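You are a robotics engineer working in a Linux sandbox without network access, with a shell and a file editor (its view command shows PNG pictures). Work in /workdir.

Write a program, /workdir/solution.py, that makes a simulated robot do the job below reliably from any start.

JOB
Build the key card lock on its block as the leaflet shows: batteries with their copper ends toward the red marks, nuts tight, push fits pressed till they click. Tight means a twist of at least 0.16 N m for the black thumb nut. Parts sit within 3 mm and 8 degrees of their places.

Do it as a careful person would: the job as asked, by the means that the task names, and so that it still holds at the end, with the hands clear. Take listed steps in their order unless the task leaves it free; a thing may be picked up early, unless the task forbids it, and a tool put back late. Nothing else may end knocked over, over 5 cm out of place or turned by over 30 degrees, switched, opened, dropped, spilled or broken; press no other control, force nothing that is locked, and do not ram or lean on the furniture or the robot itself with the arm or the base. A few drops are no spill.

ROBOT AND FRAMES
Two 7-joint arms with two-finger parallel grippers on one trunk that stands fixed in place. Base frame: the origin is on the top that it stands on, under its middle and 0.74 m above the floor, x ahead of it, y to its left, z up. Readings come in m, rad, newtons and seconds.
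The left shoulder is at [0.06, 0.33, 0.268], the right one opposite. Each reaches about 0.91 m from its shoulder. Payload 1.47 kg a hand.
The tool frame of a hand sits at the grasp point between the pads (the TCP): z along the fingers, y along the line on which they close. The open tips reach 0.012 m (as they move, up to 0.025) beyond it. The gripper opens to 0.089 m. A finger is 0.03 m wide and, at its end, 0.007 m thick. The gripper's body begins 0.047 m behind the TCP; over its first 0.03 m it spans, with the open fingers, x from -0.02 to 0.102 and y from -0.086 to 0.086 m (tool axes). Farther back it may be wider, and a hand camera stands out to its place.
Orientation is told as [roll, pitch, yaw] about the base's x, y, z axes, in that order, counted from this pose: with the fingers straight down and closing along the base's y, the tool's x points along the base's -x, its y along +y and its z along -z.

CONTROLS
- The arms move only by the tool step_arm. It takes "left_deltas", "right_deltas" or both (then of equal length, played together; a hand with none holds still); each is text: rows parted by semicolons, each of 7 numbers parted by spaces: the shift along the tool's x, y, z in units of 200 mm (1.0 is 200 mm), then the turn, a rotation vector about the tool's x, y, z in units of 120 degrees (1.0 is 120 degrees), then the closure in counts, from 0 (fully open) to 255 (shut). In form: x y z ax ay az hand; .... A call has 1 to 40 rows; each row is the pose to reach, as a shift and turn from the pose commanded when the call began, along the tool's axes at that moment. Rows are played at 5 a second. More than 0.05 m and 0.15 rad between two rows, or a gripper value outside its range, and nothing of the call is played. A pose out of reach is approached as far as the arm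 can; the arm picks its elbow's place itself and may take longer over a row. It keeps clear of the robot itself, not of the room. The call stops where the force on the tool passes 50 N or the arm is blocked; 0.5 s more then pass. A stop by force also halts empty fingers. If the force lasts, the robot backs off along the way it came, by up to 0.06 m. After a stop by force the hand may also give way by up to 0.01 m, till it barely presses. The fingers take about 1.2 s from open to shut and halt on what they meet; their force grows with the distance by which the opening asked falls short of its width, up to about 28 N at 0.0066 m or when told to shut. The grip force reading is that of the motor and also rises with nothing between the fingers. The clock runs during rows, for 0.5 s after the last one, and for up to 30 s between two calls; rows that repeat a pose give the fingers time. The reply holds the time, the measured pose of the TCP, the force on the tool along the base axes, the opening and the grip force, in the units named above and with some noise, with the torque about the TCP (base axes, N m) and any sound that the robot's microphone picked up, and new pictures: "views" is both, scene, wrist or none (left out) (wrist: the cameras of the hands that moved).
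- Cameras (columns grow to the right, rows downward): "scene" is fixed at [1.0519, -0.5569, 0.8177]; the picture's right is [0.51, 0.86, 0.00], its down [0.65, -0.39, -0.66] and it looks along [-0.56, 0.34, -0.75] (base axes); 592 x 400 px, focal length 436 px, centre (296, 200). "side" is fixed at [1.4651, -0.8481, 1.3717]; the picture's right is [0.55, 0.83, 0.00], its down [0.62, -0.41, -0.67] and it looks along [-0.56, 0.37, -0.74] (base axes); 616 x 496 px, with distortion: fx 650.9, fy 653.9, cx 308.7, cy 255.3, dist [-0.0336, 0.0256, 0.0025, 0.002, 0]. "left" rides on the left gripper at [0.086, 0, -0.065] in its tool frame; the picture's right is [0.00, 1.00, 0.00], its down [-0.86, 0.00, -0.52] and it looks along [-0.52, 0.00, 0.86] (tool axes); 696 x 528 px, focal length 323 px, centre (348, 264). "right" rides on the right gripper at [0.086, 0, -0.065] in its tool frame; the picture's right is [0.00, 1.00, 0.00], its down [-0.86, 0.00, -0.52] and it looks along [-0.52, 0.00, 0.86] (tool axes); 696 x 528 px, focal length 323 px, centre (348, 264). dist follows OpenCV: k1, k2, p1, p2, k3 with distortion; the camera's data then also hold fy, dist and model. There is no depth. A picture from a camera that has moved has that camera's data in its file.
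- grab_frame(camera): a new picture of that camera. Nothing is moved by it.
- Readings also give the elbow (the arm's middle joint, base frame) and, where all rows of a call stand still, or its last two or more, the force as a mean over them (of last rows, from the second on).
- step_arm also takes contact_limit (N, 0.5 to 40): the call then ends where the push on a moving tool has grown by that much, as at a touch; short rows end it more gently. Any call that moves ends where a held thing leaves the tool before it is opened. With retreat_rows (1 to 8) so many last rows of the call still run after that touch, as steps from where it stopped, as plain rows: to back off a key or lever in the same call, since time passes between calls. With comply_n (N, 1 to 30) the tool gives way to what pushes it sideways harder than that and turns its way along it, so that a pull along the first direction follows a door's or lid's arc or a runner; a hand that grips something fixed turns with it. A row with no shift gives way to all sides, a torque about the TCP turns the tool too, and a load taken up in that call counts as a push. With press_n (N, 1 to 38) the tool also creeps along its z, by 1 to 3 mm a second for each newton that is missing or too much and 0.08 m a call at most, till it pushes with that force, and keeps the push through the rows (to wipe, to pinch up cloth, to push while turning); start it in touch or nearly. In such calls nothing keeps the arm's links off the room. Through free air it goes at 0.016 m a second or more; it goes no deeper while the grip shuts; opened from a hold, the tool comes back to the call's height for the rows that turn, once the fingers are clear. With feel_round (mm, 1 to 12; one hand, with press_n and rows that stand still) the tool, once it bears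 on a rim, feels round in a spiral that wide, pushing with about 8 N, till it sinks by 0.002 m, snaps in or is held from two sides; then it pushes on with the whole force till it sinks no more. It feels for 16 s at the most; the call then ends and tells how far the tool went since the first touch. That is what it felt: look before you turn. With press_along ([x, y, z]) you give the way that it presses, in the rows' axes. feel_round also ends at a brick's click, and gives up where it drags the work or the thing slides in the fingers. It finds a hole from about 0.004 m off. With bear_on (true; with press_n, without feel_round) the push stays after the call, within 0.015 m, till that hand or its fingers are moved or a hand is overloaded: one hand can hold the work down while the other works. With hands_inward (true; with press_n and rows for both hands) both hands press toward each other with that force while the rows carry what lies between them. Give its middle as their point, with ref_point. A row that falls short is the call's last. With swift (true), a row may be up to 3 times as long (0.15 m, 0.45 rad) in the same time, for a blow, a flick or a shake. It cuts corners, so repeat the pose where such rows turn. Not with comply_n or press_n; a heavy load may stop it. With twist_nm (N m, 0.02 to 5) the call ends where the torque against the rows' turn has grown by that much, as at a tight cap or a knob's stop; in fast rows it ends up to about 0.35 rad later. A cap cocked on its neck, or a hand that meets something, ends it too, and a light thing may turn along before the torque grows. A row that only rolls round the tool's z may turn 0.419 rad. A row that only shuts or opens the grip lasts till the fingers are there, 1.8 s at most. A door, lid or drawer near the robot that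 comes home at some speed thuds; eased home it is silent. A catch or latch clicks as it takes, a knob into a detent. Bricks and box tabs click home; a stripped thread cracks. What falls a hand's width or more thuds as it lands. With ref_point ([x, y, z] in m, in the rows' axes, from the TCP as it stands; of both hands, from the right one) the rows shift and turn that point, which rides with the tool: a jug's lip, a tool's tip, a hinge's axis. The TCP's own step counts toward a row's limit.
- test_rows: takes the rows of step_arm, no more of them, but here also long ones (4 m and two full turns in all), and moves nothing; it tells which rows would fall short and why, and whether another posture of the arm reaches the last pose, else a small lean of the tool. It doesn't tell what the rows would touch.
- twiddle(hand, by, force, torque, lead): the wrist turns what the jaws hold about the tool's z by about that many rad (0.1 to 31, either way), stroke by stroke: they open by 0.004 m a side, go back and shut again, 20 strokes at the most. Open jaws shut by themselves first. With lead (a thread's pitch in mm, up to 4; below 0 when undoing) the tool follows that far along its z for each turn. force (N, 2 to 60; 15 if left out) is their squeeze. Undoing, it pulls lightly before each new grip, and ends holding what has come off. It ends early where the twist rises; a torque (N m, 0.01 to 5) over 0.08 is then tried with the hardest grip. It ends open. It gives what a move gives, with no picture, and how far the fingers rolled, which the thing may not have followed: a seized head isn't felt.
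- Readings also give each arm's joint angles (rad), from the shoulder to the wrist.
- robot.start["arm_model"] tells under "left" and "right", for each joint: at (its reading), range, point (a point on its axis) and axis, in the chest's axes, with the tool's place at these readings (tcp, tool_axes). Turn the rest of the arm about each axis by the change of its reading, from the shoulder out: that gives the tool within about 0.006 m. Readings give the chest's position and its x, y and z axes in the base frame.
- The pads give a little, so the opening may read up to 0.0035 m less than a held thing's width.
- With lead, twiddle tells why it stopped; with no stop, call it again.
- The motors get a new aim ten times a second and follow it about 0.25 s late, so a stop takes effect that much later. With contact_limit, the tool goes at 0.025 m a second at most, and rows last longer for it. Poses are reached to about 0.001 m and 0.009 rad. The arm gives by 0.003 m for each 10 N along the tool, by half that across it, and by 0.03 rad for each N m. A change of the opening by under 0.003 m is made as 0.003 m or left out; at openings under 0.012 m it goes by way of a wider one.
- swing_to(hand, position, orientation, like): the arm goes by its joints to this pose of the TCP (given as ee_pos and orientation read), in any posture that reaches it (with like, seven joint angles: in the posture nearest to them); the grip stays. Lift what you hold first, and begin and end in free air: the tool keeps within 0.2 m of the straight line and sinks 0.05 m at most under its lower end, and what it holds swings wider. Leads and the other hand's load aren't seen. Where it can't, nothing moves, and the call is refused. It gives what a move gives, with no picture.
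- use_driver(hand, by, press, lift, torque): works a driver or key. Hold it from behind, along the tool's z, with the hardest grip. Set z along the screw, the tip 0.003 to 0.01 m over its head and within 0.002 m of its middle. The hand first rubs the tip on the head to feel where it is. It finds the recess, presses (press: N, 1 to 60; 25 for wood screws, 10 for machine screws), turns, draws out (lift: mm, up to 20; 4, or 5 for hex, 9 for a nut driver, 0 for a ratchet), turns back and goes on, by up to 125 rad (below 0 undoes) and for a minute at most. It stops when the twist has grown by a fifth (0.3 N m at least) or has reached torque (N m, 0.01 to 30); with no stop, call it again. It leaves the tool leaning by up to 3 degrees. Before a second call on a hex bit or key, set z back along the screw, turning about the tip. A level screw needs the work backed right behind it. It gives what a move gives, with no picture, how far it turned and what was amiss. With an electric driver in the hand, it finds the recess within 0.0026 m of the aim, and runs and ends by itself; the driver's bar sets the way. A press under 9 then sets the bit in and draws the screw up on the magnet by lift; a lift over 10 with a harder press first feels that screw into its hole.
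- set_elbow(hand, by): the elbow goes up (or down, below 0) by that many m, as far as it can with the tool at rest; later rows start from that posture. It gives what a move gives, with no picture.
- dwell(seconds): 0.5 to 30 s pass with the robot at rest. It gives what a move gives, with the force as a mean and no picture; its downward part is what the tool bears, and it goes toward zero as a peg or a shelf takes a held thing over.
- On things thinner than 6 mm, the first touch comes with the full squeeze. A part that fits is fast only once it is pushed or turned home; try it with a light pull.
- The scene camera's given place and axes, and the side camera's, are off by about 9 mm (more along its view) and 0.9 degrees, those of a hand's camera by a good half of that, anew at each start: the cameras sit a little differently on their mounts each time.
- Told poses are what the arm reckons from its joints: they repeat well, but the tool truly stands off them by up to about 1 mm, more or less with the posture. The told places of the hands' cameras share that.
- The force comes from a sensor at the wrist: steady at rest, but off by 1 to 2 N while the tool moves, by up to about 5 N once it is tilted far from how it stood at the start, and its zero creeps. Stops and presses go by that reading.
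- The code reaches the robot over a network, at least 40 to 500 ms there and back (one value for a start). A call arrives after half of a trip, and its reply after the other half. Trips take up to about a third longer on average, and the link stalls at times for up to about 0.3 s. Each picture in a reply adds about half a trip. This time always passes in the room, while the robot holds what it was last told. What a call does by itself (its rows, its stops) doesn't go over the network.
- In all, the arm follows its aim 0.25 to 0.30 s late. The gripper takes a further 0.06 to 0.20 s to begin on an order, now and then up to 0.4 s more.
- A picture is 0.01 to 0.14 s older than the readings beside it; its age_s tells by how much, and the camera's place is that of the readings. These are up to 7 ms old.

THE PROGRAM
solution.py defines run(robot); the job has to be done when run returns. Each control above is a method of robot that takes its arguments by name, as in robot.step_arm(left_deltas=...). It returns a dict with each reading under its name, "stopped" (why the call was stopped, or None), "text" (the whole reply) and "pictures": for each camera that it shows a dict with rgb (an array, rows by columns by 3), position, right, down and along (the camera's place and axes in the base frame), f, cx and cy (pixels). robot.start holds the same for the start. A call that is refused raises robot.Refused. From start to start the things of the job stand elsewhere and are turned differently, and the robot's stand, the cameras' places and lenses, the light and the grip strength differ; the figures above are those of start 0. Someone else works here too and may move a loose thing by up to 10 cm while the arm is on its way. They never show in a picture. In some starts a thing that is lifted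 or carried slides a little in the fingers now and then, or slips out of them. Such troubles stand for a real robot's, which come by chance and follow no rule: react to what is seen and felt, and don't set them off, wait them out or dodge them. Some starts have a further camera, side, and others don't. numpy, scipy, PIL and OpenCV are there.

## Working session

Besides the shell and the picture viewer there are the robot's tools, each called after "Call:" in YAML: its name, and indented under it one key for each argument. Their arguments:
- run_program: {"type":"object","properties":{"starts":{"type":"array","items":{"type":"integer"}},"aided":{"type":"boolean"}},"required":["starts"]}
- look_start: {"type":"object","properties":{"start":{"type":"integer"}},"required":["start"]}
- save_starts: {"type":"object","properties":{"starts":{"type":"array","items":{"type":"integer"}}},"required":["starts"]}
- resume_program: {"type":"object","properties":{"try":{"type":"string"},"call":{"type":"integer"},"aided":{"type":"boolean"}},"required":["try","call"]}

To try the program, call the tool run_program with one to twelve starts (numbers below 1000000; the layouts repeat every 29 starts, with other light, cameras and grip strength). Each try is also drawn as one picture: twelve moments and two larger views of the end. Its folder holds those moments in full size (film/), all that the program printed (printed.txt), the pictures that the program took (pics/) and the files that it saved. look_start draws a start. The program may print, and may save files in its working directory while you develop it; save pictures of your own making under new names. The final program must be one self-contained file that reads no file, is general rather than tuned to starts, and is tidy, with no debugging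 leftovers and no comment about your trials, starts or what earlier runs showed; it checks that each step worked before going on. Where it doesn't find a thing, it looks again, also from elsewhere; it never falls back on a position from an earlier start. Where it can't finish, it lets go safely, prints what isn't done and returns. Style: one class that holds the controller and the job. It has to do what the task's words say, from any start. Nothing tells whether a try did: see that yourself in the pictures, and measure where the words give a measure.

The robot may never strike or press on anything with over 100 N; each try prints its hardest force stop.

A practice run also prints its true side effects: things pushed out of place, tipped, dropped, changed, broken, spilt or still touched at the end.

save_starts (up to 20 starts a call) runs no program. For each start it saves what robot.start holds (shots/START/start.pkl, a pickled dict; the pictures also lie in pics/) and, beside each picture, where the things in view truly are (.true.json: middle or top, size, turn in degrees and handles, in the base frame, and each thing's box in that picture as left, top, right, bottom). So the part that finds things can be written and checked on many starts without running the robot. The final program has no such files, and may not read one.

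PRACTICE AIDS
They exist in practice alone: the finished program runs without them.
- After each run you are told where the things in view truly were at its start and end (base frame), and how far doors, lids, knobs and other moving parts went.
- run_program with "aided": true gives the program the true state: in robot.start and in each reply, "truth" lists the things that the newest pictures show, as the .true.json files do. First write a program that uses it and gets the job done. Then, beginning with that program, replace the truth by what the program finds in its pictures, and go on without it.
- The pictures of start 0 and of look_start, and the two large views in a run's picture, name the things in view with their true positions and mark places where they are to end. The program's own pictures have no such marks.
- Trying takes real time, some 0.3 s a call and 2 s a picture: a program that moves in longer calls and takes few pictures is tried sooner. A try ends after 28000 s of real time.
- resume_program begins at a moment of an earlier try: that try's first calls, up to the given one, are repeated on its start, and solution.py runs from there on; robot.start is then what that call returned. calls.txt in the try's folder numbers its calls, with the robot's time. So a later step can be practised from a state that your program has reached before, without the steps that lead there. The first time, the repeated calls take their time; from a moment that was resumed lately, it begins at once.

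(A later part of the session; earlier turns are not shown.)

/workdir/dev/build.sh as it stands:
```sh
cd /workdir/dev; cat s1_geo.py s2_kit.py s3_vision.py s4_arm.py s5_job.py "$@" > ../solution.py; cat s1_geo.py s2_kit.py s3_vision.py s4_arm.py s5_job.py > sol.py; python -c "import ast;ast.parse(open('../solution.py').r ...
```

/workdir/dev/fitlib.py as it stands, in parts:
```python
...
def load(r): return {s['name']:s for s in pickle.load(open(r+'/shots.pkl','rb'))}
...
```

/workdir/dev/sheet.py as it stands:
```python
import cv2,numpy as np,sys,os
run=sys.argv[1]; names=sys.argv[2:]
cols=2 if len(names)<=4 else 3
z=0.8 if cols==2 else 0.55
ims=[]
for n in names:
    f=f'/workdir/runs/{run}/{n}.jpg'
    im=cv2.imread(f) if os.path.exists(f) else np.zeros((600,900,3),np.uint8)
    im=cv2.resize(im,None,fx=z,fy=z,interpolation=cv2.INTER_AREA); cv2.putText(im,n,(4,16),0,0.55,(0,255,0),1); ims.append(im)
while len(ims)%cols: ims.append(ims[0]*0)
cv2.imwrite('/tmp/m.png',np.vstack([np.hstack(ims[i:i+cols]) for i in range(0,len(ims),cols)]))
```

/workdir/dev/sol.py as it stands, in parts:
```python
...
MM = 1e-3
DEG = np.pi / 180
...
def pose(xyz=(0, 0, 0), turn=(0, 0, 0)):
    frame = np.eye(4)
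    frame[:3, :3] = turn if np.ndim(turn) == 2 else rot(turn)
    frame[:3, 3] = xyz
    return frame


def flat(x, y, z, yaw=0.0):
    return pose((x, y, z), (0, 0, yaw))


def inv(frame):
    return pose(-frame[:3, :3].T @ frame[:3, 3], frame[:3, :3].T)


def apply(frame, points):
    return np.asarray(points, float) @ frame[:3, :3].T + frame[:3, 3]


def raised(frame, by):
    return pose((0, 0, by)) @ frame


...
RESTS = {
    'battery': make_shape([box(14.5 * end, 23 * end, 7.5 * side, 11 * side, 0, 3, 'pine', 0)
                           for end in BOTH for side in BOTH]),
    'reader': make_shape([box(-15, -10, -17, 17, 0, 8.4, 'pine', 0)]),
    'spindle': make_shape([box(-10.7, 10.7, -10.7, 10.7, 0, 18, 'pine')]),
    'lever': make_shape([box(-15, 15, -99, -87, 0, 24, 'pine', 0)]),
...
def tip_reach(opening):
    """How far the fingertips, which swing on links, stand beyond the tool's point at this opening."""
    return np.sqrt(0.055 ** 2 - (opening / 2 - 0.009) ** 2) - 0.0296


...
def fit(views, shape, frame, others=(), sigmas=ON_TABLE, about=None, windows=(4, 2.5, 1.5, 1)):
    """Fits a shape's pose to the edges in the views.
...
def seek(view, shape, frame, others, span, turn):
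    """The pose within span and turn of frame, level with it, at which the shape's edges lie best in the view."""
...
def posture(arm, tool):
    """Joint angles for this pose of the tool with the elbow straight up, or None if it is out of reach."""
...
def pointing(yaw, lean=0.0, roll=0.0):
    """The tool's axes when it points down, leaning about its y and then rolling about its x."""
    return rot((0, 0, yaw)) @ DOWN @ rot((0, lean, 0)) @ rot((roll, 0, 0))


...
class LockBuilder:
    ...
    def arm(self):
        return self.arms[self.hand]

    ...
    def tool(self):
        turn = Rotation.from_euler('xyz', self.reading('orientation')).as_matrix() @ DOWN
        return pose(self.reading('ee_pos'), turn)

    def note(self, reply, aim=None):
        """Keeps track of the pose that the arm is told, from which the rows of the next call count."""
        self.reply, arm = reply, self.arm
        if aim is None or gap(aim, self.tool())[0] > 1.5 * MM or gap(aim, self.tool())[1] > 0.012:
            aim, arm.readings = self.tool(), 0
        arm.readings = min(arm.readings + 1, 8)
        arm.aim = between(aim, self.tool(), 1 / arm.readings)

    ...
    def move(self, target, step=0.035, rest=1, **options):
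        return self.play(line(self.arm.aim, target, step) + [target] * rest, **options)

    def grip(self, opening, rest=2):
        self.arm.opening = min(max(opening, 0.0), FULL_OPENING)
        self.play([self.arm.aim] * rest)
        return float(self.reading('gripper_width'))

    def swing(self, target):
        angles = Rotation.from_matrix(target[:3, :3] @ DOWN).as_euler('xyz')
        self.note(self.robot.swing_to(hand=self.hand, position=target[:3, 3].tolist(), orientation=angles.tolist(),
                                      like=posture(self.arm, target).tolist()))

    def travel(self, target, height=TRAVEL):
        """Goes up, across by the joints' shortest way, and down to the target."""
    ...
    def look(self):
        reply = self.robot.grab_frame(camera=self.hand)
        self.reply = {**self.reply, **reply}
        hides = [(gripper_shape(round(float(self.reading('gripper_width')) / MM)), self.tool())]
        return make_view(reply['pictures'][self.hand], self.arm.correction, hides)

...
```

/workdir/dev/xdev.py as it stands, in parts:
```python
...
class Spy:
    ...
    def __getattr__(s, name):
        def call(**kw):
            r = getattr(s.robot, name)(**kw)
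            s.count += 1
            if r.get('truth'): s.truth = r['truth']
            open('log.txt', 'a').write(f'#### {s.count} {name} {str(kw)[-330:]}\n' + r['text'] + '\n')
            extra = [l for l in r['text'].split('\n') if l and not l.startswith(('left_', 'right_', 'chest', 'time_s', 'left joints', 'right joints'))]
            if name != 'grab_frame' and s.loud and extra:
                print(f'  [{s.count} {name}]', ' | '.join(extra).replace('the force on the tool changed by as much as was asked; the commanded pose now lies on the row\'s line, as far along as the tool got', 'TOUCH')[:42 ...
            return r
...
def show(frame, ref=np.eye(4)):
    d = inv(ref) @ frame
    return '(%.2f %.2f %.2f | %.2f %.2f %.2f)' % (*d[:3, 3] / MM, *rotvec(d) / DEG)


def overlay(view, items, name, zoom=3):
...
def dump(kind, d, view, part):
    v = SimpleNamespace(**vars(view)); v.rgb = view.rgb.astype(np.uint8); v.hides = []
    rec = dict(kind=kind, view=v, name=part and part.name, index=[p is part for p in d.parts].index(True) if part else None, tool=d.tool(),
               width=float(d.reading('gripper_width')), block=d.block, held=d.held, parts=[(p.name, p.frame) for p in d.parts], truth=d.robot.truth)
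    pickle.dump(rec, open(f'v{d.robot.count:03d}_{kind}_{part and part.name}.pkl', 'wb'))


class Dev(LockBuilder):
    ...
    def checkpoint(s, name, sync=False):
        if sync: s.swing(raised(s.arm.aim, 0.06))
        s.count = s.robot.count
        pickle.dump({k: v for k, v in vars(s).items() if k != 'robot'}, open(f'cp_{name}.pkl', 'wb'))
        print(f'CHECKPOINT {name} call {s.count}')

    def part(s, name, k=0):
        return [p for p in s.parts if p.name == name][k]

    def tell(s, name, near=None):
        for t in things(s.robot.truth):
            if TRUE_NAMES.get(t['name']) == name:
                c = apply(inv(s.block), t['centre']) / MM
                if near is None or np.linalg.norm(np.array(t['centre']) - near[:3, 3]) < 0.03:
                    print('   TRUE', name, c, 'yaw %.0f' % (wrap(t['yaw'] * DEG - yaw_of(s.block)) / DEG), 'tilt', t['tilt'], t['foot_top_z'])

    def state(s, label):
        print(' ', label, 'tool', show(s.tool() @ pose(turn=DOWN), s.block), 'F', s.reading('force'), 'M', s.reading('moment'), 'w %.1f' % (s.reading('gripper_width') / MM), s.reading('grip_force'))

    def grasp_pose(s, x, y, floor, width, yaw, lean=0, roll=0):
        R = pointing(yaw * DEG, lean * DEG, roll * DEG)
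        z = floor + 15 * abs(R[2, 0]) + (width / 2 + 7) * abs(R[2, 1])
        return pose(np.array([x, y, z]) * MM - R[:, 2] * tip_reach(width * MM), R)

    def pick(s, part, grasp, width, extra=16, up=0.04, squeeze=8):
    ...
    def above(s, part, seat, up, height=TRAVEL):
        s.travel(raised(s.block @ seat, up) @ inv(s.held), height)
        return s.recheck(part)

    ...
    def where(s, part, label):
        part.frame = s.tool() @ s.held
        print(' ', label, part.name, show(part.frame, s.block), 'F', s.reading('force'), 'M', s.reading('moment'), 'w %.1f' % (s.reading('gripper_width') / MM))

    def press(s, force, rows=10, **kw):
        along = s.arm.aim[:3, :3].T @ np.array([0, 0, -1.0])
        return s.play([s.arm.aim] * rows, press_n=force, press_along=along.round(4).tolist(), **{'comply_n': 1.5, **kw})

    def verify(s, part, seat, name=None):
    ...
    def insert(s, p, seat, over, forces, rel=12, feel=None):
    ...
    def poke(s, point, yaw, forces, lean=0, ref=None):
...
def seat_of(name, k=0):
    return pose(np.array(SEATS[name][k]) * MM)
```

```bash
cd /workdir; grep -v "stops so far: 1$" runs/014_start0/printed.txt | head -34 | cut -c1-230;  python dev/sheet.py 014_start0 pick_cover hand_cover end_cover hand_nut
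```

```text
  [86 step_arm] stopped in row 6 (right hand): TOUCH
   poke touch [99.46 -0.36 93.13] [0.  0.1 0.5]
   poke 10 [102.04   0.2   93.23] [-0.9 -0.4 10.4]
   poke 25 [107.07   0.29  93.02] [ 1.  -0.3 24.6]
  [89 step_arm] stops so far: 1 | stopped in row 7 (right hand): the arm was blocked; the commanded pose is now the measured one
   poke 38 [115.79   0.49  92.33] [-0.1  0.3  1.8]
   TRUE spindle [97.46 -1.17 67.09] yaw -0 tilt 0 [0.051, 0.102]
CHECKPOINT poked call 93
cover found (-1.18 -116.63 -0.94 | 0.14 0.14 0.03) share 0.70
  gripped tool (-1.23 -116.14 30.76 | 0.67 -0.57 179.94) F [-0.7 -0.5  0.1] M [ 0.   -0.2  -0.09] w 58.0 27.2
  lifted cover (-1.23 -117.28 29.26 | 0.14 0.03 0.03) F [-0.1  0.1 -3.2] M [-0.01 -0.02 -0.01] w 58.0
cover in hand moved (0.03 0.73 0.71 | 0.11 -0.07 0.01) share 0.83
  block moved (0.00 0.00 0.00 | 0.00 0.00 0.00) share 0.00
  half cover (-0.28 0.10 70.14 | 0.25 0.07 0.05) F [ 0.   0.  -3.3] M [ 0.    0.01 -0.01] w 58.0
cover in hand moved (0.50 -0.06 -0.05 | -0.15 0.10 -0.01) share 0.81
  block moved (0.00 0.00 0.00 | 0.00 0.00 0.00) share 0.00
CHECKPOINT cover_half call 103
  [105 step_arm] stops so far: 1 | stopped in row 16 (right hand): TOUCH
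  touch cover (0.17 -0.18 39.99 | 0.10 0.06 0.03) F [-0.5  0.1 -2.8] M [-0.03 -0.11 -0.02] w 58.0
  press 8 cover (0.32 -0.12 39.99 | 0.10 0.17 0.03) F [0.1 0.7 3.8] M [ 0.03 -0.45  0.01] w 58.0
  press 20 cover (0.08 -0.19 39.68 | 0.04 1.15 0.03) F [-0.5 -1.1 16.8] M [-0.19 -0.21  0.  ] w 58.0
  press 30 cover (-0.13 -0.02 36.48 | 0.39 1.89 0.03) F [ 0.5  0.4 23.2] M [-0.05 -0.03 -0.02] w 58.0
  relaxed cover (-2.28 -0.26 36.29 | 0.56 2.41 -0.09) F [3.4 0.2 1.1] M [-0.14  0.14 -0.03] w 58.0
cover lies (-0.59 -0.66 40.61 | 0.01 0.07 0.11) share 0.86
   TRUE cover [-0.85 -0.86 56.8 ] yaw -0 tilt 0 [0.048, 0.082]
CHECKPOINT cover call 114
nut found (24.26 -200.28 -0.24 | -0.01 0.12 -3.48) share 0.79
  gripped tool (24.34 -200.56 27.76 | 0.18 0.01 176.43) F [ 0.2 -0.2  0.2] M [0.04 0.02 0.  ] w 21.6 27.3
nut in hand moved (-0.33 -0.10 -0.05 | -0.03 0.72 0.00) share 0.29
  block moved (0.54 -0.30 -0.21 | 0.02 0.01 0.03) share 0.97
CHECKPOINT nut_above call 122
  [124 step_arm] stops so far: 1 | stopped in row 6 (right hand): TOUCH
  touch nut (38.29 0.25 78.99 | -0.17 0.03 0.39) F [-0.1  0.1  0.1] M [-0.01  0.03  0.02] w 21.6
  press nut (38.29 0.25 78.89 | -0.17 0.03 0.39) F [0.2 0.8 2.7] M [-0.04  0.06  0.02] w 21.6
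```

View /tmp/m.png

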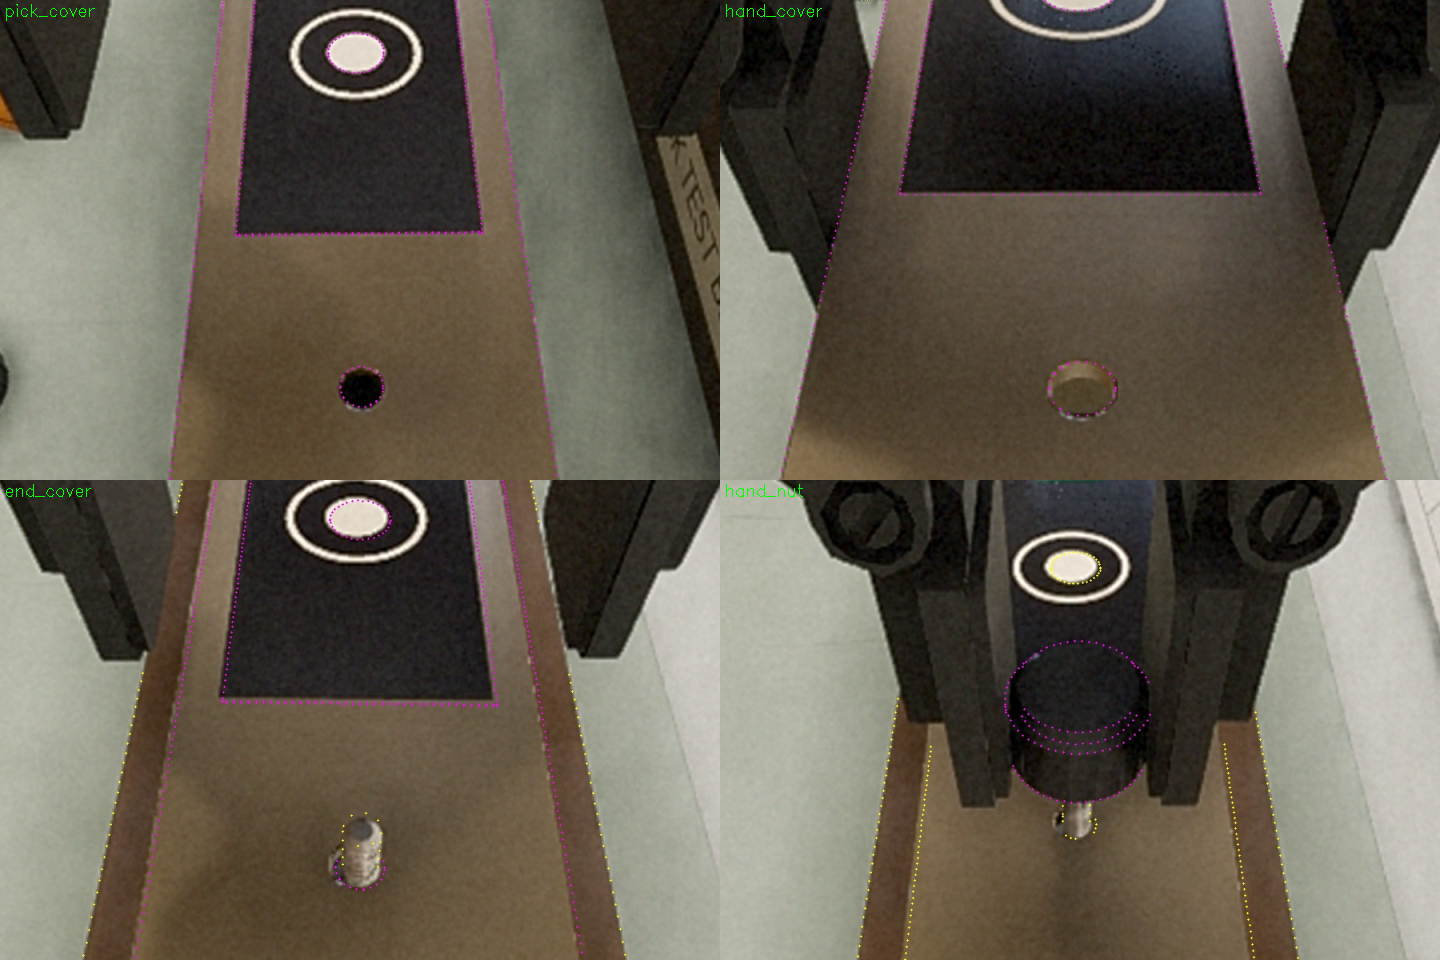

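```bash
cd /workdir/dev
sed -i "s/'left joints', 'right joints'/'left joints', 'right joints', 'stops so far'/" xdev.py
cat > /tmp/x1.py <<'EOF'
def run(robot):
    d = Dev(robot, '/workdir/runs/014_start0/cp_nut.pkl')
    p = d.part('nut'); seat = seat_of('nut', 1)
    d.look(); d.tell('nut'); d.state('')
    for k in range(2):
        d.note(d.robot.twiddle(hand='right', by=31, force=15, torque=0.24, lead=1.0))
        print(d.reply['time_s'], d.reply['stopped'], [k for k in d.reply if not k.startswith(('left', 'right'))])
        d.where(p, 'twiddled'); d.state('')
        d.look(); d.tell('nut')
    p.frame = d.block @ seat
    d.arm.opening = 0.04
    d.move(raised(d.arm.aim, 0.04))
    d.verify(p, seat)
    d.checkpoint('nut1', 1)
    F = (8, 14, 20, 26, 32, 38)
    p = d.part('turn'); seat = seat_of('turn')
    d.pick(p, d.grasp_pose(0, 0, 10.5, 6.7, 180), 6.7, extra=20)
    d.above(p, seat, 0.02)
    d.checkpoint('turn_above')
    d.insert(p, seat, 12, F)
    d.checkpoint('turn', 1)
EOF
sh build.sh xdev.py /tmp/x1.py
```

```text
(no output)
```

Call:
resume_program:
  try: "014_start0"
  call: 131
  aided: true

```text
start 0: the program crashed; ended at 413 s after 24 calls; force stops 0; side effects: none; picture: runs/015_start0/film.png
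truly, at the start (base frame, m): lock test block middle [0.581, -0.098, 0.051], turned 8.0 degrees; brass follower middle [0.822, -0.091, 0.015], turned -12.0 degrees; square spindle middle [0.84, -0.176, 0.033], turned 8.0 degrees; lock cover middle [0.598, -0.213, 0.025], turned 8.0 degrees; battery holder middle [0.321, -0.292, 0.016], turned 12.0 degrees; lock battery middle [0.258, -0.173, 0.015], turned 8.0 degrees; lock battery middle [0.342, -0.161, 0.015], turned -172.0 degrees; lock battery middle [0.266, -0.228, 0.015], turned -172.0 degrees; lock battery middle [0.35, -0.215, 0.015], turned 8.0 degrees; card reader module middle [0.472, -0.316, 0.019], turned 8.0 degrees; clutch motor middle [0.55, -0.304, 0.017], turned 78.0 degrees; black thumb nut middle [0.634, -0.292, 0.015], turned 8.0 degrees; black thumb nut middle [0.696, -0.283, 0.015], turned 8.0 degrees; lever handle middle [0.909, -0.135, 0.029], turned 8.0 degrees; privacy turn middle [0.763, -0.273, 0.02], turned 38.0 degrees; door lock leaflet middle [0.492, 0.119, 0.133], turned 5.0 degrees
truly, at the end (base frame, m): lock test block middle [0.581, -0.098, 0.051], turned 8.0 degrees; brass follower middle [0.673, -0.084, 0.058], turned 8.0 degrees; square spindle middle [0.678, -0.084, 0.076], turned 8.0 degrees; lock cover middle [0.58, -0.098, 0.065], turned 8.0 degrees; battery holder middle [0.321, -0.292, 0.016], turned 12.0 degrees; lock battery middle [0.258, -0.173, 0.015], turned 8.0 degrees; lock battery middle [0.342, -0.161, 0.015], turned -172.0 degrees; lock battery middle [0.266, -0.227, 0.015], turned -172.0 degrees; lock battery middle [0.35, -0.215, 0.015], turned 8.0 degrees; card reader module middle [0.592, -0.096, 0.061], turned 9.0 degrees; clutch motor middle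 [0.55, -0.304, 0.017], turned 78.0 degrees; black thumb nut middle [0.619, -0.092, 0.089], turned 8.0 degrees; black thumb nut middle [0.696, -0.283, 0.015], turned 8.0 degrees; lever handle middle [0.91, -0.135, 0.029], turned 8.0 degrees; privacy turn middle [0.717, -0.078, 0.094], turned 9.0 degrees; door lock kit board middle [0.592, -0.172, 0.016], turned 8.0 degrees
l (38.46 -0.20 101.14 | 0.11 -1.26 10.17) F [0.5 0.1 0.1] M [-0.01  0.07  0.  ] w 32.4 0.1
   TRUE nut [38.1  -0.36 80.94] yaw 10 tilt 0 [0.082, 0.096]
   TRUE nut [  85.87 -200.68    6.93] yaw -1 tilt 0 [0.008, 0.022]
  [135 twiddle] fingers rolled: 0.017 | strokes: 2 | stopped: the twist at the wrist rose to the torque asked for
385.9 the twist at the wrist rose to the torque asked for ['stopped', 'text', 'time_s', 'chest position', 'chest axes', 'stops so far', 'fingers rolled', 'strokes', 'truth', 'pictures']
  twiddled nut (39.40 0.12 72.89 | 0.04 -0.66 -2.93) F [ 0.   0.1 -0.2] M [-0.01  0.   -0.01] w 32.4
   tool (39.09 -0.09 100.94 | -2.14 -0.08 176.96) F [ 0.   0.1 -0.2] M [-0.01  0.   -0.01] w 32.4 0.0
   TRUE nut [38.1  -0.36 80.94] yaw -1 tilt 0 [0.082, 0.096]
   TRUE nut [  85.87 -200.68    6.93] yaw -1 tilt 0 [0.008, 0.022]
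nut lies (38.56 -0.09 74.31 | 0.00 0.24 0.00) share 0.61
   TRUE nut [38.1  -0.4  80.83] yaw -0 tilt 0 [0.082, 0.096]
CHECKPOINT nut1 call 139
turn found (153.91 -200.69 -0.71 | 0.10 0.18 32.10) share 0.81
  gripped tool (153.85 -201.14 34.89 | -0.50 0.45 -147.78) F [ 0.2 -0.2  0.3] M [0.03 0.02 0.  ] w 8.0 28.3
turn in hand moved (-0.82 -0.30 -0.17 | 0.02 1.21 -0.02) share 0.67
  block moved (-0.39 -0.08 0.02 | 0.30 0.10 0.02) share 0.92
CHECKPOINT turn_above call 147
  [149 step_arm] stopped in row 6 (right hand): TOUCH
  touch turn (138.09 0.01 81.04 | -0.13 0.16 -0.03) F [-0.5 -0.4  0.2] M [0.03 0.   0.  ] w 8.0
  [150 step_arm] heard: snap
  press 8 turn (137.26 -0.24 73.84 | -0.01 0.28 -0.02) F [4.7 2.1 1.1] M [-0.02  0.27 -0.02] w 8.0
  relaxed turn (137.23 -0.23 73.84 | -0.13 0.51 0.03) F [ 1.1 -0.8 -0.8] M [-0.03  0.26 -0.02] w 8.0
turn lies (138.42 0.11 75.06 | -1.02 0.48 0.46) share 0.67
   TRUE turn [137.04  -0.69  85.55] yaw 1 tilt 0 [0.083, 0.106]
Traceback (most recent call last):
  File "solution.py", line 871, in run
    d.checkpoint('turn', 1)
    ~~~~~~~~~~~~^^^^^^^^^^^
  File "solution.py", line 736, in checkpoint
    if sync: s.swing(raised(s.arm.aim, 0.06))
             ~~~~~~~^^^^^^^^^^^^^^^^^^^^^^^^^
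  File "solution.py", line 619, in swing
    like=posture(self.arm, target).tolist()))
         ^^^^^^^^^^^^^^^^^^^^^^^^^^^^^^^^
AttributeError: 'NoneType' object has no attribute 'tolist'
```

```bash
cd /workdir; head -12 runs/015_start0/printed.txt | cut -c1-230; tail -26 runs/015_start0/calls.txt | tr '\n' ';'; grep -A32 "#### 133 " runs/015_start0/log.txt | cut -c1-200 | grep -v ^left; python dev/sheet.py 015_start0 end_nut pick_turn hand_turn end_turn
```

```text
   TRUE nut [38.1  -0.36 82.94] yaw 0 tilt 0 [0.084, 0.098]
   TRUE nut [  85.87 -200.68    6.93] yaw -1 tilt 0 [0.008, 0.022]
   tool (38.16 -0.25 103.64 | 1.09 0.96 -179.69) F [ 0.3  0.4 -0.1] M [-0.06  0.04  0.  ] w 32.4 0.1
  [133 twiddle] fingers rolled: 18.675 | strokes: 7
365.2 None ['stopped', 'text', 'time_s', 'chest position', 'chest axes', 'stops so far', 'fingers rolled', 'strokes', 'truth', 'pictures']
  twiddled nut (39.48 -0.21 73.11 | 2.95 0.30 -169.71) F [0.5 0.1 0.1] M [-0.01  0.07  0.  ] w 32.4
   tool (38.46 -0.20 101.14 | 0.11 -1.26 10.17) F [0.5 0.1 0.1] M [-0.01  0.07  0.  ] w 32.4 0.1
   TRUE nut [38.1  -0.36 80.94] yaw 10 tilt 0 [0.082, 0.096]
   TRUE nut [  85.87 -200.68    6.93] yaw -1 tilt 0 [0.008, 0.022]
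  [135 twiddle] fingers rolled: 0.017 | strokes: 2 | stopped: the twist at the wrist rose to the torque asked for
385.9 the twist at the wrist rose to the torque asked for ['stopped', 'text', 'time_s', 'chest position', 'chest axes', 'stops so far', 'fingers rolled', 'strokes', 'truth', 'pictures']
  twiddled nut (39.40 0.12 72.89 | 0.04 -0.66 -2.93) F [ 0.   0.1 -0.2] M [-0.01  0.   -0.01] w 32.4
130 301.6 s twiddle;131 301.6 s grab_frame;132 301.7 s grab_frame;133 365.2 s twiddle;134 365.2 s grab_frame;135 385.9 s twiddle;136 385.9 s grab_frame;137 387.2 s step_arm;138 387.2 s grab_frame;139 388.4 s swing_to;140 392.5 s step_arm;141 392.6 s grab_frame;142 393.6 s step_arm;143 395.2 s step_arm;144 397.2 s step_arm;145 398.6 s step_arm;146 402.1 s step_arm;147 402.2 s grab_frame;148 403.4 s step_arm;149 405.2 s step_arm;150 407.1 s step_arm;151 409.1 s step_arm;152 410.7 s step_arm;153 411.7 s step_arm;154 413.1 s step_arm;155 413.2 s grab_frame;#### 133 twiddle {'hand': 'right', 'by': 31, 'force': 15, 'torque': 0.24, 'lead': 1.0}
time_s: 365.2
right_ee_pos: [0.6193, -0.0918, 0.1092]
right_orientation: [0.0, -0.024, 0.326]
right_force: [0.5, 0.1, 0.1]
right_mean force: [0.21, 0.04, 0.08]
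right_moment: [-0.01, 0.07, 0.0]
right_gripper_width: 0.0324
right_grip_force: 0.1
right_joint angles: [0.754, 0.611, -0.436, 1.609, 0.298, 0.963, 3.035]
right_elbow: [0.2259, -0.2049, 0.4812]
chest position: [0.0001, -0.0, 0.268]
chest axes: [[1.0, 0.0, 0.0], [0.0, 1.0, 0.0], [0.0, 0.0, 1.0]]
stops so far: 1
fingers rolled: 18.675
strokes: 7
#### 134 grab_frame {'camera': 'right'}
taken
#### 135 twiddle {'hand': 'right', 'by': 31, 'force': 15, 'torque': 0.24, 'lead': 1.0}
time_s: 385.9
```

View /tmp/m.png

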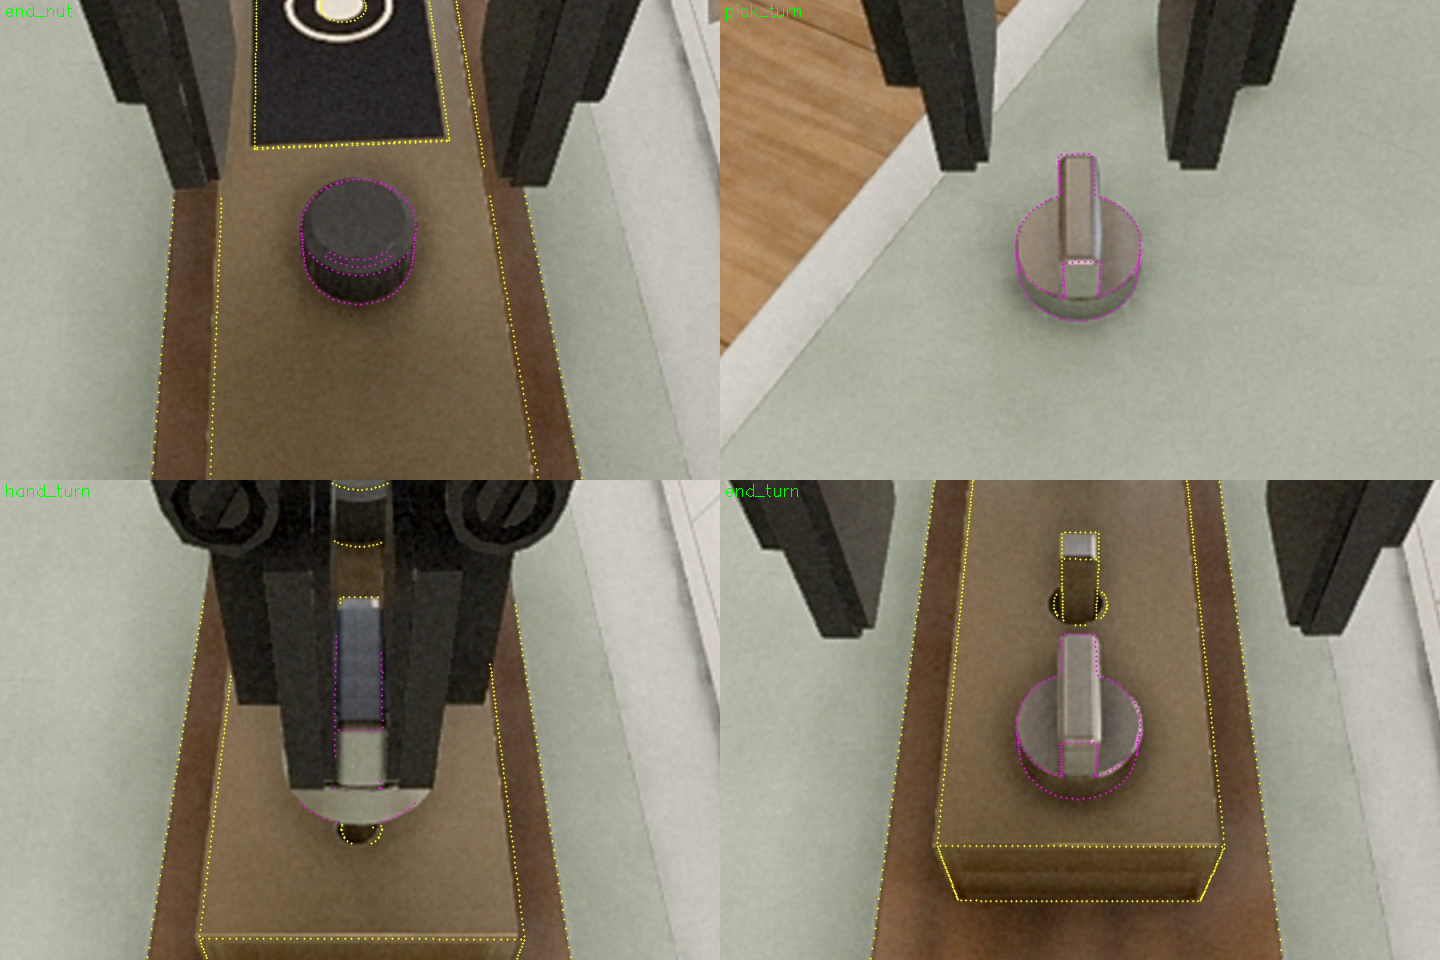

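```bash
cd /workdir/dev
cat > /tmp/x1.py <<'EOF'
def run(robot):
    d = Dev(robot, '/workdir/runs/015_start0/cp_turn_above.pkl')
    F = (8, 14, 20, 26, 32, 38)
    p = d.part('turn'); seat = seat_of('turn')
    d.insert(p, seat, 12, F)
    d.move(pose((-0.05, 0, 0.03)) @ d.arm.aim)
    d.swing(d.block @ pose((0.05, -0.05, 0.2), pointing(270 * DEG, 0, -20 * DEG)))
    d.checkpoint('turn')
    p = d.part('lever'); seat = seat_of('lever')
    R = pointing(270 * DEG, 0, -45 * DEG)
    g = pose(np.array((0, -27, 33)) * MM + R[:, 2] * (0.008 - tip_reach(0.018)), R)
    print(posture(d.arm, p.frame @ g), posture(d.arm, d.block @ seat @ g))
    d.arm.opening = 0.036
    back = g @ pose((0, 0, -0.045))
    d.travel(p.frame @ back, 0.15)
    view = d.look(); dump('pick', d, view, p)
    others = d.others(p) + [(RESTS['lever'], p.frame)]
    f = fit([view], p.shape, seek(view, p.shape, p.frame, others, 0.005, 6 * DEG), others)
    print('found', show(f.frame, d.block), f.share); overlay(view, [(p.shape, f.frame)], 'pick_lever'); p.frame = f.frame
    d.move(p.frame @ g @ pose((0, 0, -0.02)))
    d.move(p.frame @ g, contact_limit=8)
    d.grip(0.010, 4); d.state('gripped')
    d.held = inv(d.tool()) @ p.frame
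    d.move(raised(d.arm.aim, 0.03), 0.01); d.where(p, 'lifted')
    d.above(p, seat, 0.035, 0.17)
    d.checkpoint('lever_above')
    d.move(raised(d.block @ seat, 0.023) @ inv(d.held))
    d.move(raised(d.block @ seat, -0.004) @ inv(d.held), 0.002, contact_limit=4)
    d.where(p, 'touch'); d.look(); d.tell('lever')
    for f in (6, 12, 18):
        d.press(f, 7); d.where(p, f'press {f}'); d.look(); d.tell('lever')
        if 'heard' in d.reply['text']: break
    d.press(1, 7)
    d.grip(0.03, 4)
    d.move(d.arm.aim @ pose((0, 0, -0.05)))
    d.verify(p, seat)
    d.move(raised(d.arm.aim, 0.04))
    d.swing(d.block @ pose((0.099, 0, 0.19), pointing(180 * DEG)))
    d.checkpoint('lever_laid')
    d.verify(p, seat, 'lever_laid')
    d.poke((99, 0, 74.3 + 42.4 + 10), 180, F)
    d.verify(p, seat, 'lever_poked')
EOF
sh build.sh xdev.py /tmp/x1.py
```

```text
(no output)
```

Call:
resume_program:
  try: "015_start0"
  call: 147
  aided: true

```text
start 0: the program ran to its end; ended at 473 s after 47 calls; force stops 0; side effects: none; picture: runs/016_start0/film.png
truly, at the start (base frame, m): lock test block middle [0.581, -0.098, 0.051], turned 8.0 degrees; brass follower middle [0.822, -0.091, 0.015], turned -12.0 degrees; square spindle middle [0.84, -0.176, 0.033], turned 8.0 degrees; lock cover middle [0.598, -0.213, 0.025], turned 8.0 degrees; battery holder middle [0.321, -0.292, 0.016], turned 12.0 degrees; lock battery middle [0.258, -0.173, 0.015], turned 8.0 degrees; lock battery middle [0.342, -0.161, 0.015], turned -172.0 degrees; lock battery middle [0.266, -0.228, 0.015], turned -172.0 degrees; lock battery middle [0.35, -0.215, 0.015], turned 8.0 degrees; card reader module middle [0.472, -0.316, 0.019], turned 8.0 degrees; clutch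 motor middle [0.55, -0.304, 0.017], turned 78.0 degrees; black thumb nut middle [0.634, -0.292, 0.015], turned 8.0 degrees; black thumb nut middle [0.696, -0.283, 0.015], turned 8.0 degrees; lever handle middle [0.909, -0.135, 0.029], turned 8.0 degrees; privacy turn middle [0.763, -0.273, 0.02], turned 38.0 degrees; door lock leaflet middle [0.492, 0.119, 0.133], turned 5.0 degrees
truly, at the end (base frame, m): lock test block middle [0.581, -0.098, 0.051], turned 8.0 degrees; square spindle middle [0.677, -0.085, 0.077], turned 9.0 degrees; lock cover middle [0.58, -0.098, 0.065], turned 8.0 degrees; battery holder middle [0.321, -0.292, 0.016], turned 12.0 degrees; lock battery middle [0.258, -0.173, 0.015], turned 8.0 degrees; lock battery middle [0.342, -0.161, 0.015], turned -172.0 degrees; lock battery middle [0.266, -0.227, 0.015], turned -172.0 degrees; lock battery middle [0.35, -0.215, 0.015], turned 8.0 degrees; clutch motor middle [0.55, -0.304, 0.017], turned 78.0 degrees; black thumb nut middle [0.619, -0.092, 0.089], turned 8.0 degrees; black thumb nut middle [0.696, -0.283, 0.015], turned 8.0 degrees; lever handle middle [0.684, -0.136, 0.1], turned 9.0 degrees; privacy turn middle [0.717, -0.078, 0.094], turned 9.0 degrees; door lock kit board middle [0.592, -0.172, 0.016], turned 8.0 degrees; door lock leaflet middle [0.492, 0.119, 0.133], turned 5.0 degrees
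  [149 step_arm] stopped in row 6 (right hand): TOUCH
  touch turn (137.60 -0.04 80.44 | -0.01 0.10 0.03) F [-1.  -0.3  0.2] M [-0.01 -0.01  0.  ] w 8.0
  [150 step_arm] heard: snap
  press 8 turn (137.05 -0.30 73.84 | -0.01 0.10 0.03) F [-0.8 -0.3  3.4] M [-0.03  0.16  0.  ] w 8.0
  relaxed turn (137.05 -0.30 73.84 | -0.01 0.10 0.03) F [1.5 0.6 0.4] M [-0.02  0.07  0.  ] w 8.0
turn lies (138.62 0.26 75.29 | -0.62 0.27 -0.27) share 0.62
   TRUE turn [137.15  -0.55  85.44] yaw 1 tilt 0 [0.083, 0.106]
CHECKPOINT turn call 157
[ 0.25  1.36  0.    0.72 -0.28  0.29 -1.23] [ 0.26  0.48  0.    1.89 -1.71  0.07  0.22]
found (320.14 -36.26 -0.78 | -0.14 0.10 -0.08) 0.7695097457824103
  gripped tool (308.19 -62.77 44.61 | 35.07 -35.14 -85.13) F [-1.7 -0.2 -0.6] M [ 0.1  -0.24 -0.04] w 17.2 18.7
  lifted lever (319.43 -36.28 28.41 | -0.14 0.15 -0.08) F [-1.7  0.  -1.7] M [ 0.09 -0.2  -0.02] w 17.2
lever in hand moved (-0.49 0.03 0.79 | -0.30 0.01 -0.35) share 0.65
  block moved (-0.41 0.16 -0.36 | -0.46 0.26 -0.08) share 0.95
CHECKPOINT lever_above call 165
  [167 step_arm] stopped in row 14 (right hand): TOUCH
  touch lever (99.15 -0.39 76.67 | 0.02 0.02 0.05) F [-2.1 -0.2  0.5] M [ 0.1  -0.14 -0.01] w 17.2
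   TRUE lever [ 98.58 -50.15  97.04] yaw -0 tilt 0 [0.084, 0.126]
  press 6 lever (99.47 -0.14 76.59 | 0.36 -0.27 0.05) F [-2.6 -0.9  4.3] M [ 0.21 -0.18  0.02] w 17.2
   TRUE lever [ 99.71 -49.31  97.05] yaw -0 tilt 0 [0.083, 0.126]
  press 12 lever (101.77 -0.15 75.67 | 0.82 -1.01 -0.08) F [-2.3 -0.7 10.3] M [ 0.36 -0.27 -0.02] w 17.6
   TRUE lever [100.71 -49.45  95.05] yaw 1 tilt 2 [0.08, 0.126]
  [173 step_arm] heard: snap
  press 18 lever (103.09 -1.83 74.66 | 0.77 -1.58 -0.09) F [-1.5 -1.9 16.1] M [ 0.25 -0.39 -0.02] w 17.6
   TRUE lever [102.4  -51.71  94.04] yaw 2 tilt 3 [0.077, 0.126]
lever lies (98.34 -2.22 75.03 | 3.95 0.90 1.41) share 0.72
CHECKPOINT lever_laid call 180
lever lies (98.97 -1.33 73.07 | 0.84 0.36 0.04) share 0.34
   poke touch [ 99.27  -0.13 122.96] [0.5 0.  0.3]
   poke 8 [100.29   0.83 117.05] [-1.1  0.3  7.3]
   poke 14 [100.53   1.91 116.65] [-1.3  0.7 14.2]
   poke 20 [100.47   2.45 116.35] [-1.7  0.3 19.8]
   poke 26 [100.89   2.45 116.25] [-0.2  0.4 25.8]
   poke 32 [101.15   3.46 116.24] [-0.1  0.8 31.9]
   poke 38 [101.15   4.43 115.84] [-0.3  0.6 37.7]
lever lies (95.75 -1.54 73.36 | 3.03 -2.62 2.20) share 0.75
```

```bash
cd /workdir; python dev/sheet.py 016_start0 pick_lever hand_lever end_lever lever_poked; ls runs/016_start0/film
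```

```text
00_302s.png
01_365s.png
02_365s.png
03_386s.png
04_386s.png
05_407s.png
06_407s.png
07_431s.png
08_431s.png
09_454s.png
10_454s.png
11_473s.png
```

View /tmp/m.png

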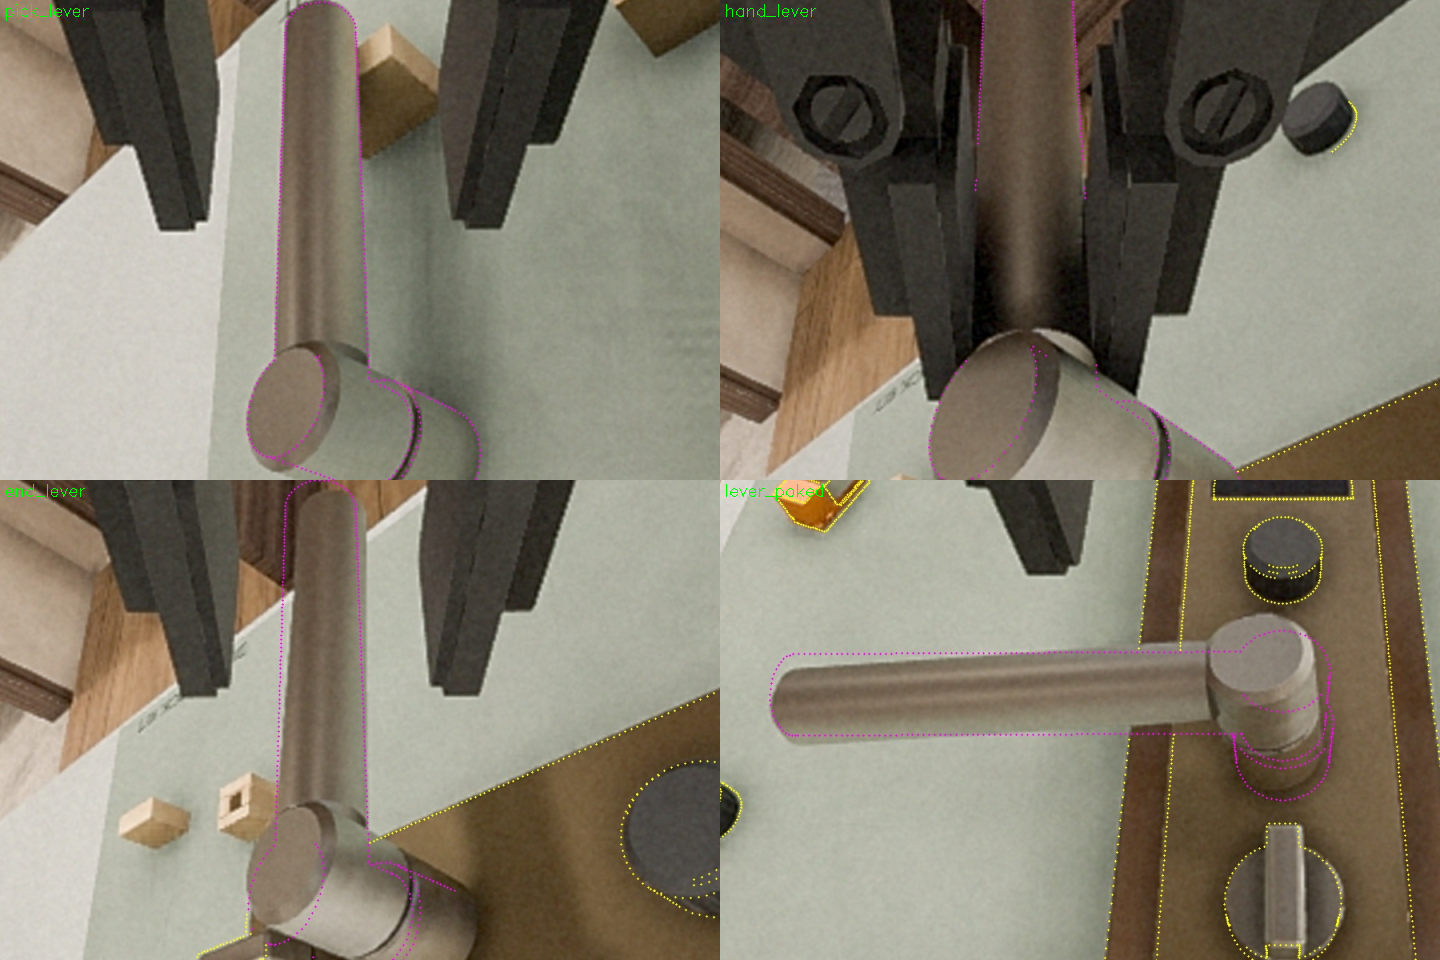

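View /workdir/runs/016_start0/film.png

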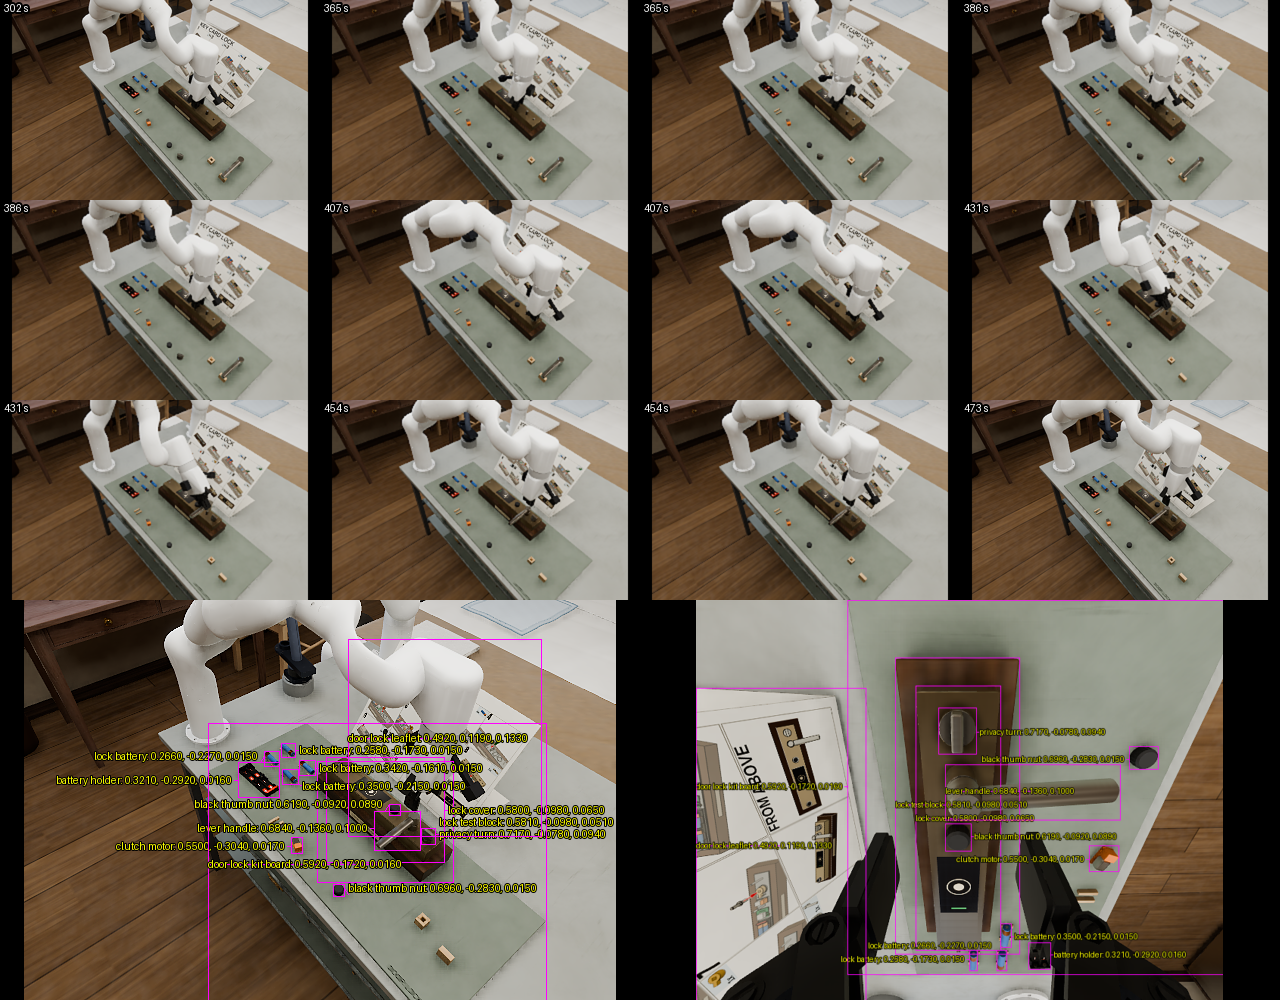

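```bash
cd /workdir/dev
python - <<'EOF'
import json,numpy as np,glob
from sol import *
lo=[]
for n in range(29):
    if n==15: continue
    T={}
    for f in glob.glob(f'../shots/{n}/pics/000_*.true.json'):
        for t in json.load(open(f))['things']: T[t['name']]=t
    b,l=T['lock test block'],T.get('door lock leaflet')
    B=flat(*b['centre'][:2],0,b['yaw']*DEG); L=flat(*l['centre'][:2],0,l['yaw']*DEG)
    c=apply(inv(B)@L,[[-.21,-.097,0],[.21,-.097,0],[-.21,.097,0],[.21,.097,0]])/MM
    lo.append([c[:,0].min(),c[:,0].max(),c[:,1].min(),c[:,1].max()])
    print(n,b['centre'][:2],b['yaw'],np.round(lo[-1]))
lo=np.array(lo); print(lo.min(0),lo.max(0))
import pickle
s=pickle.load(open('../shots/0/start.pkl','rb')); print(np.array(s['arm_model']['right']['range']), np.array(s['arm_model']['right']['point']))
EOF
```

```text
0 [0.581, -0.098] 8.0 [-273.  157.  119.  335.]
1 [0.526, -0.096] 9.0 [-201.  229.  128.  344.]
2 [0.574, -0.222] -4.0 [-143.  292.  114.  344.]
3 [0.555, -0.109] 10.0 [-233.  214.  125.  389.]
4 [0.559, -0.105] 7.0 [-163.  277.  139.  383.]
5 [0.537, -0.228] -5.0 [-184.  249.  137.  360.]Traceback (most recent call last):
  File "<stdin>", line 10, in <module>
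TypeError: 'NoneType' object is not subscriptable
```

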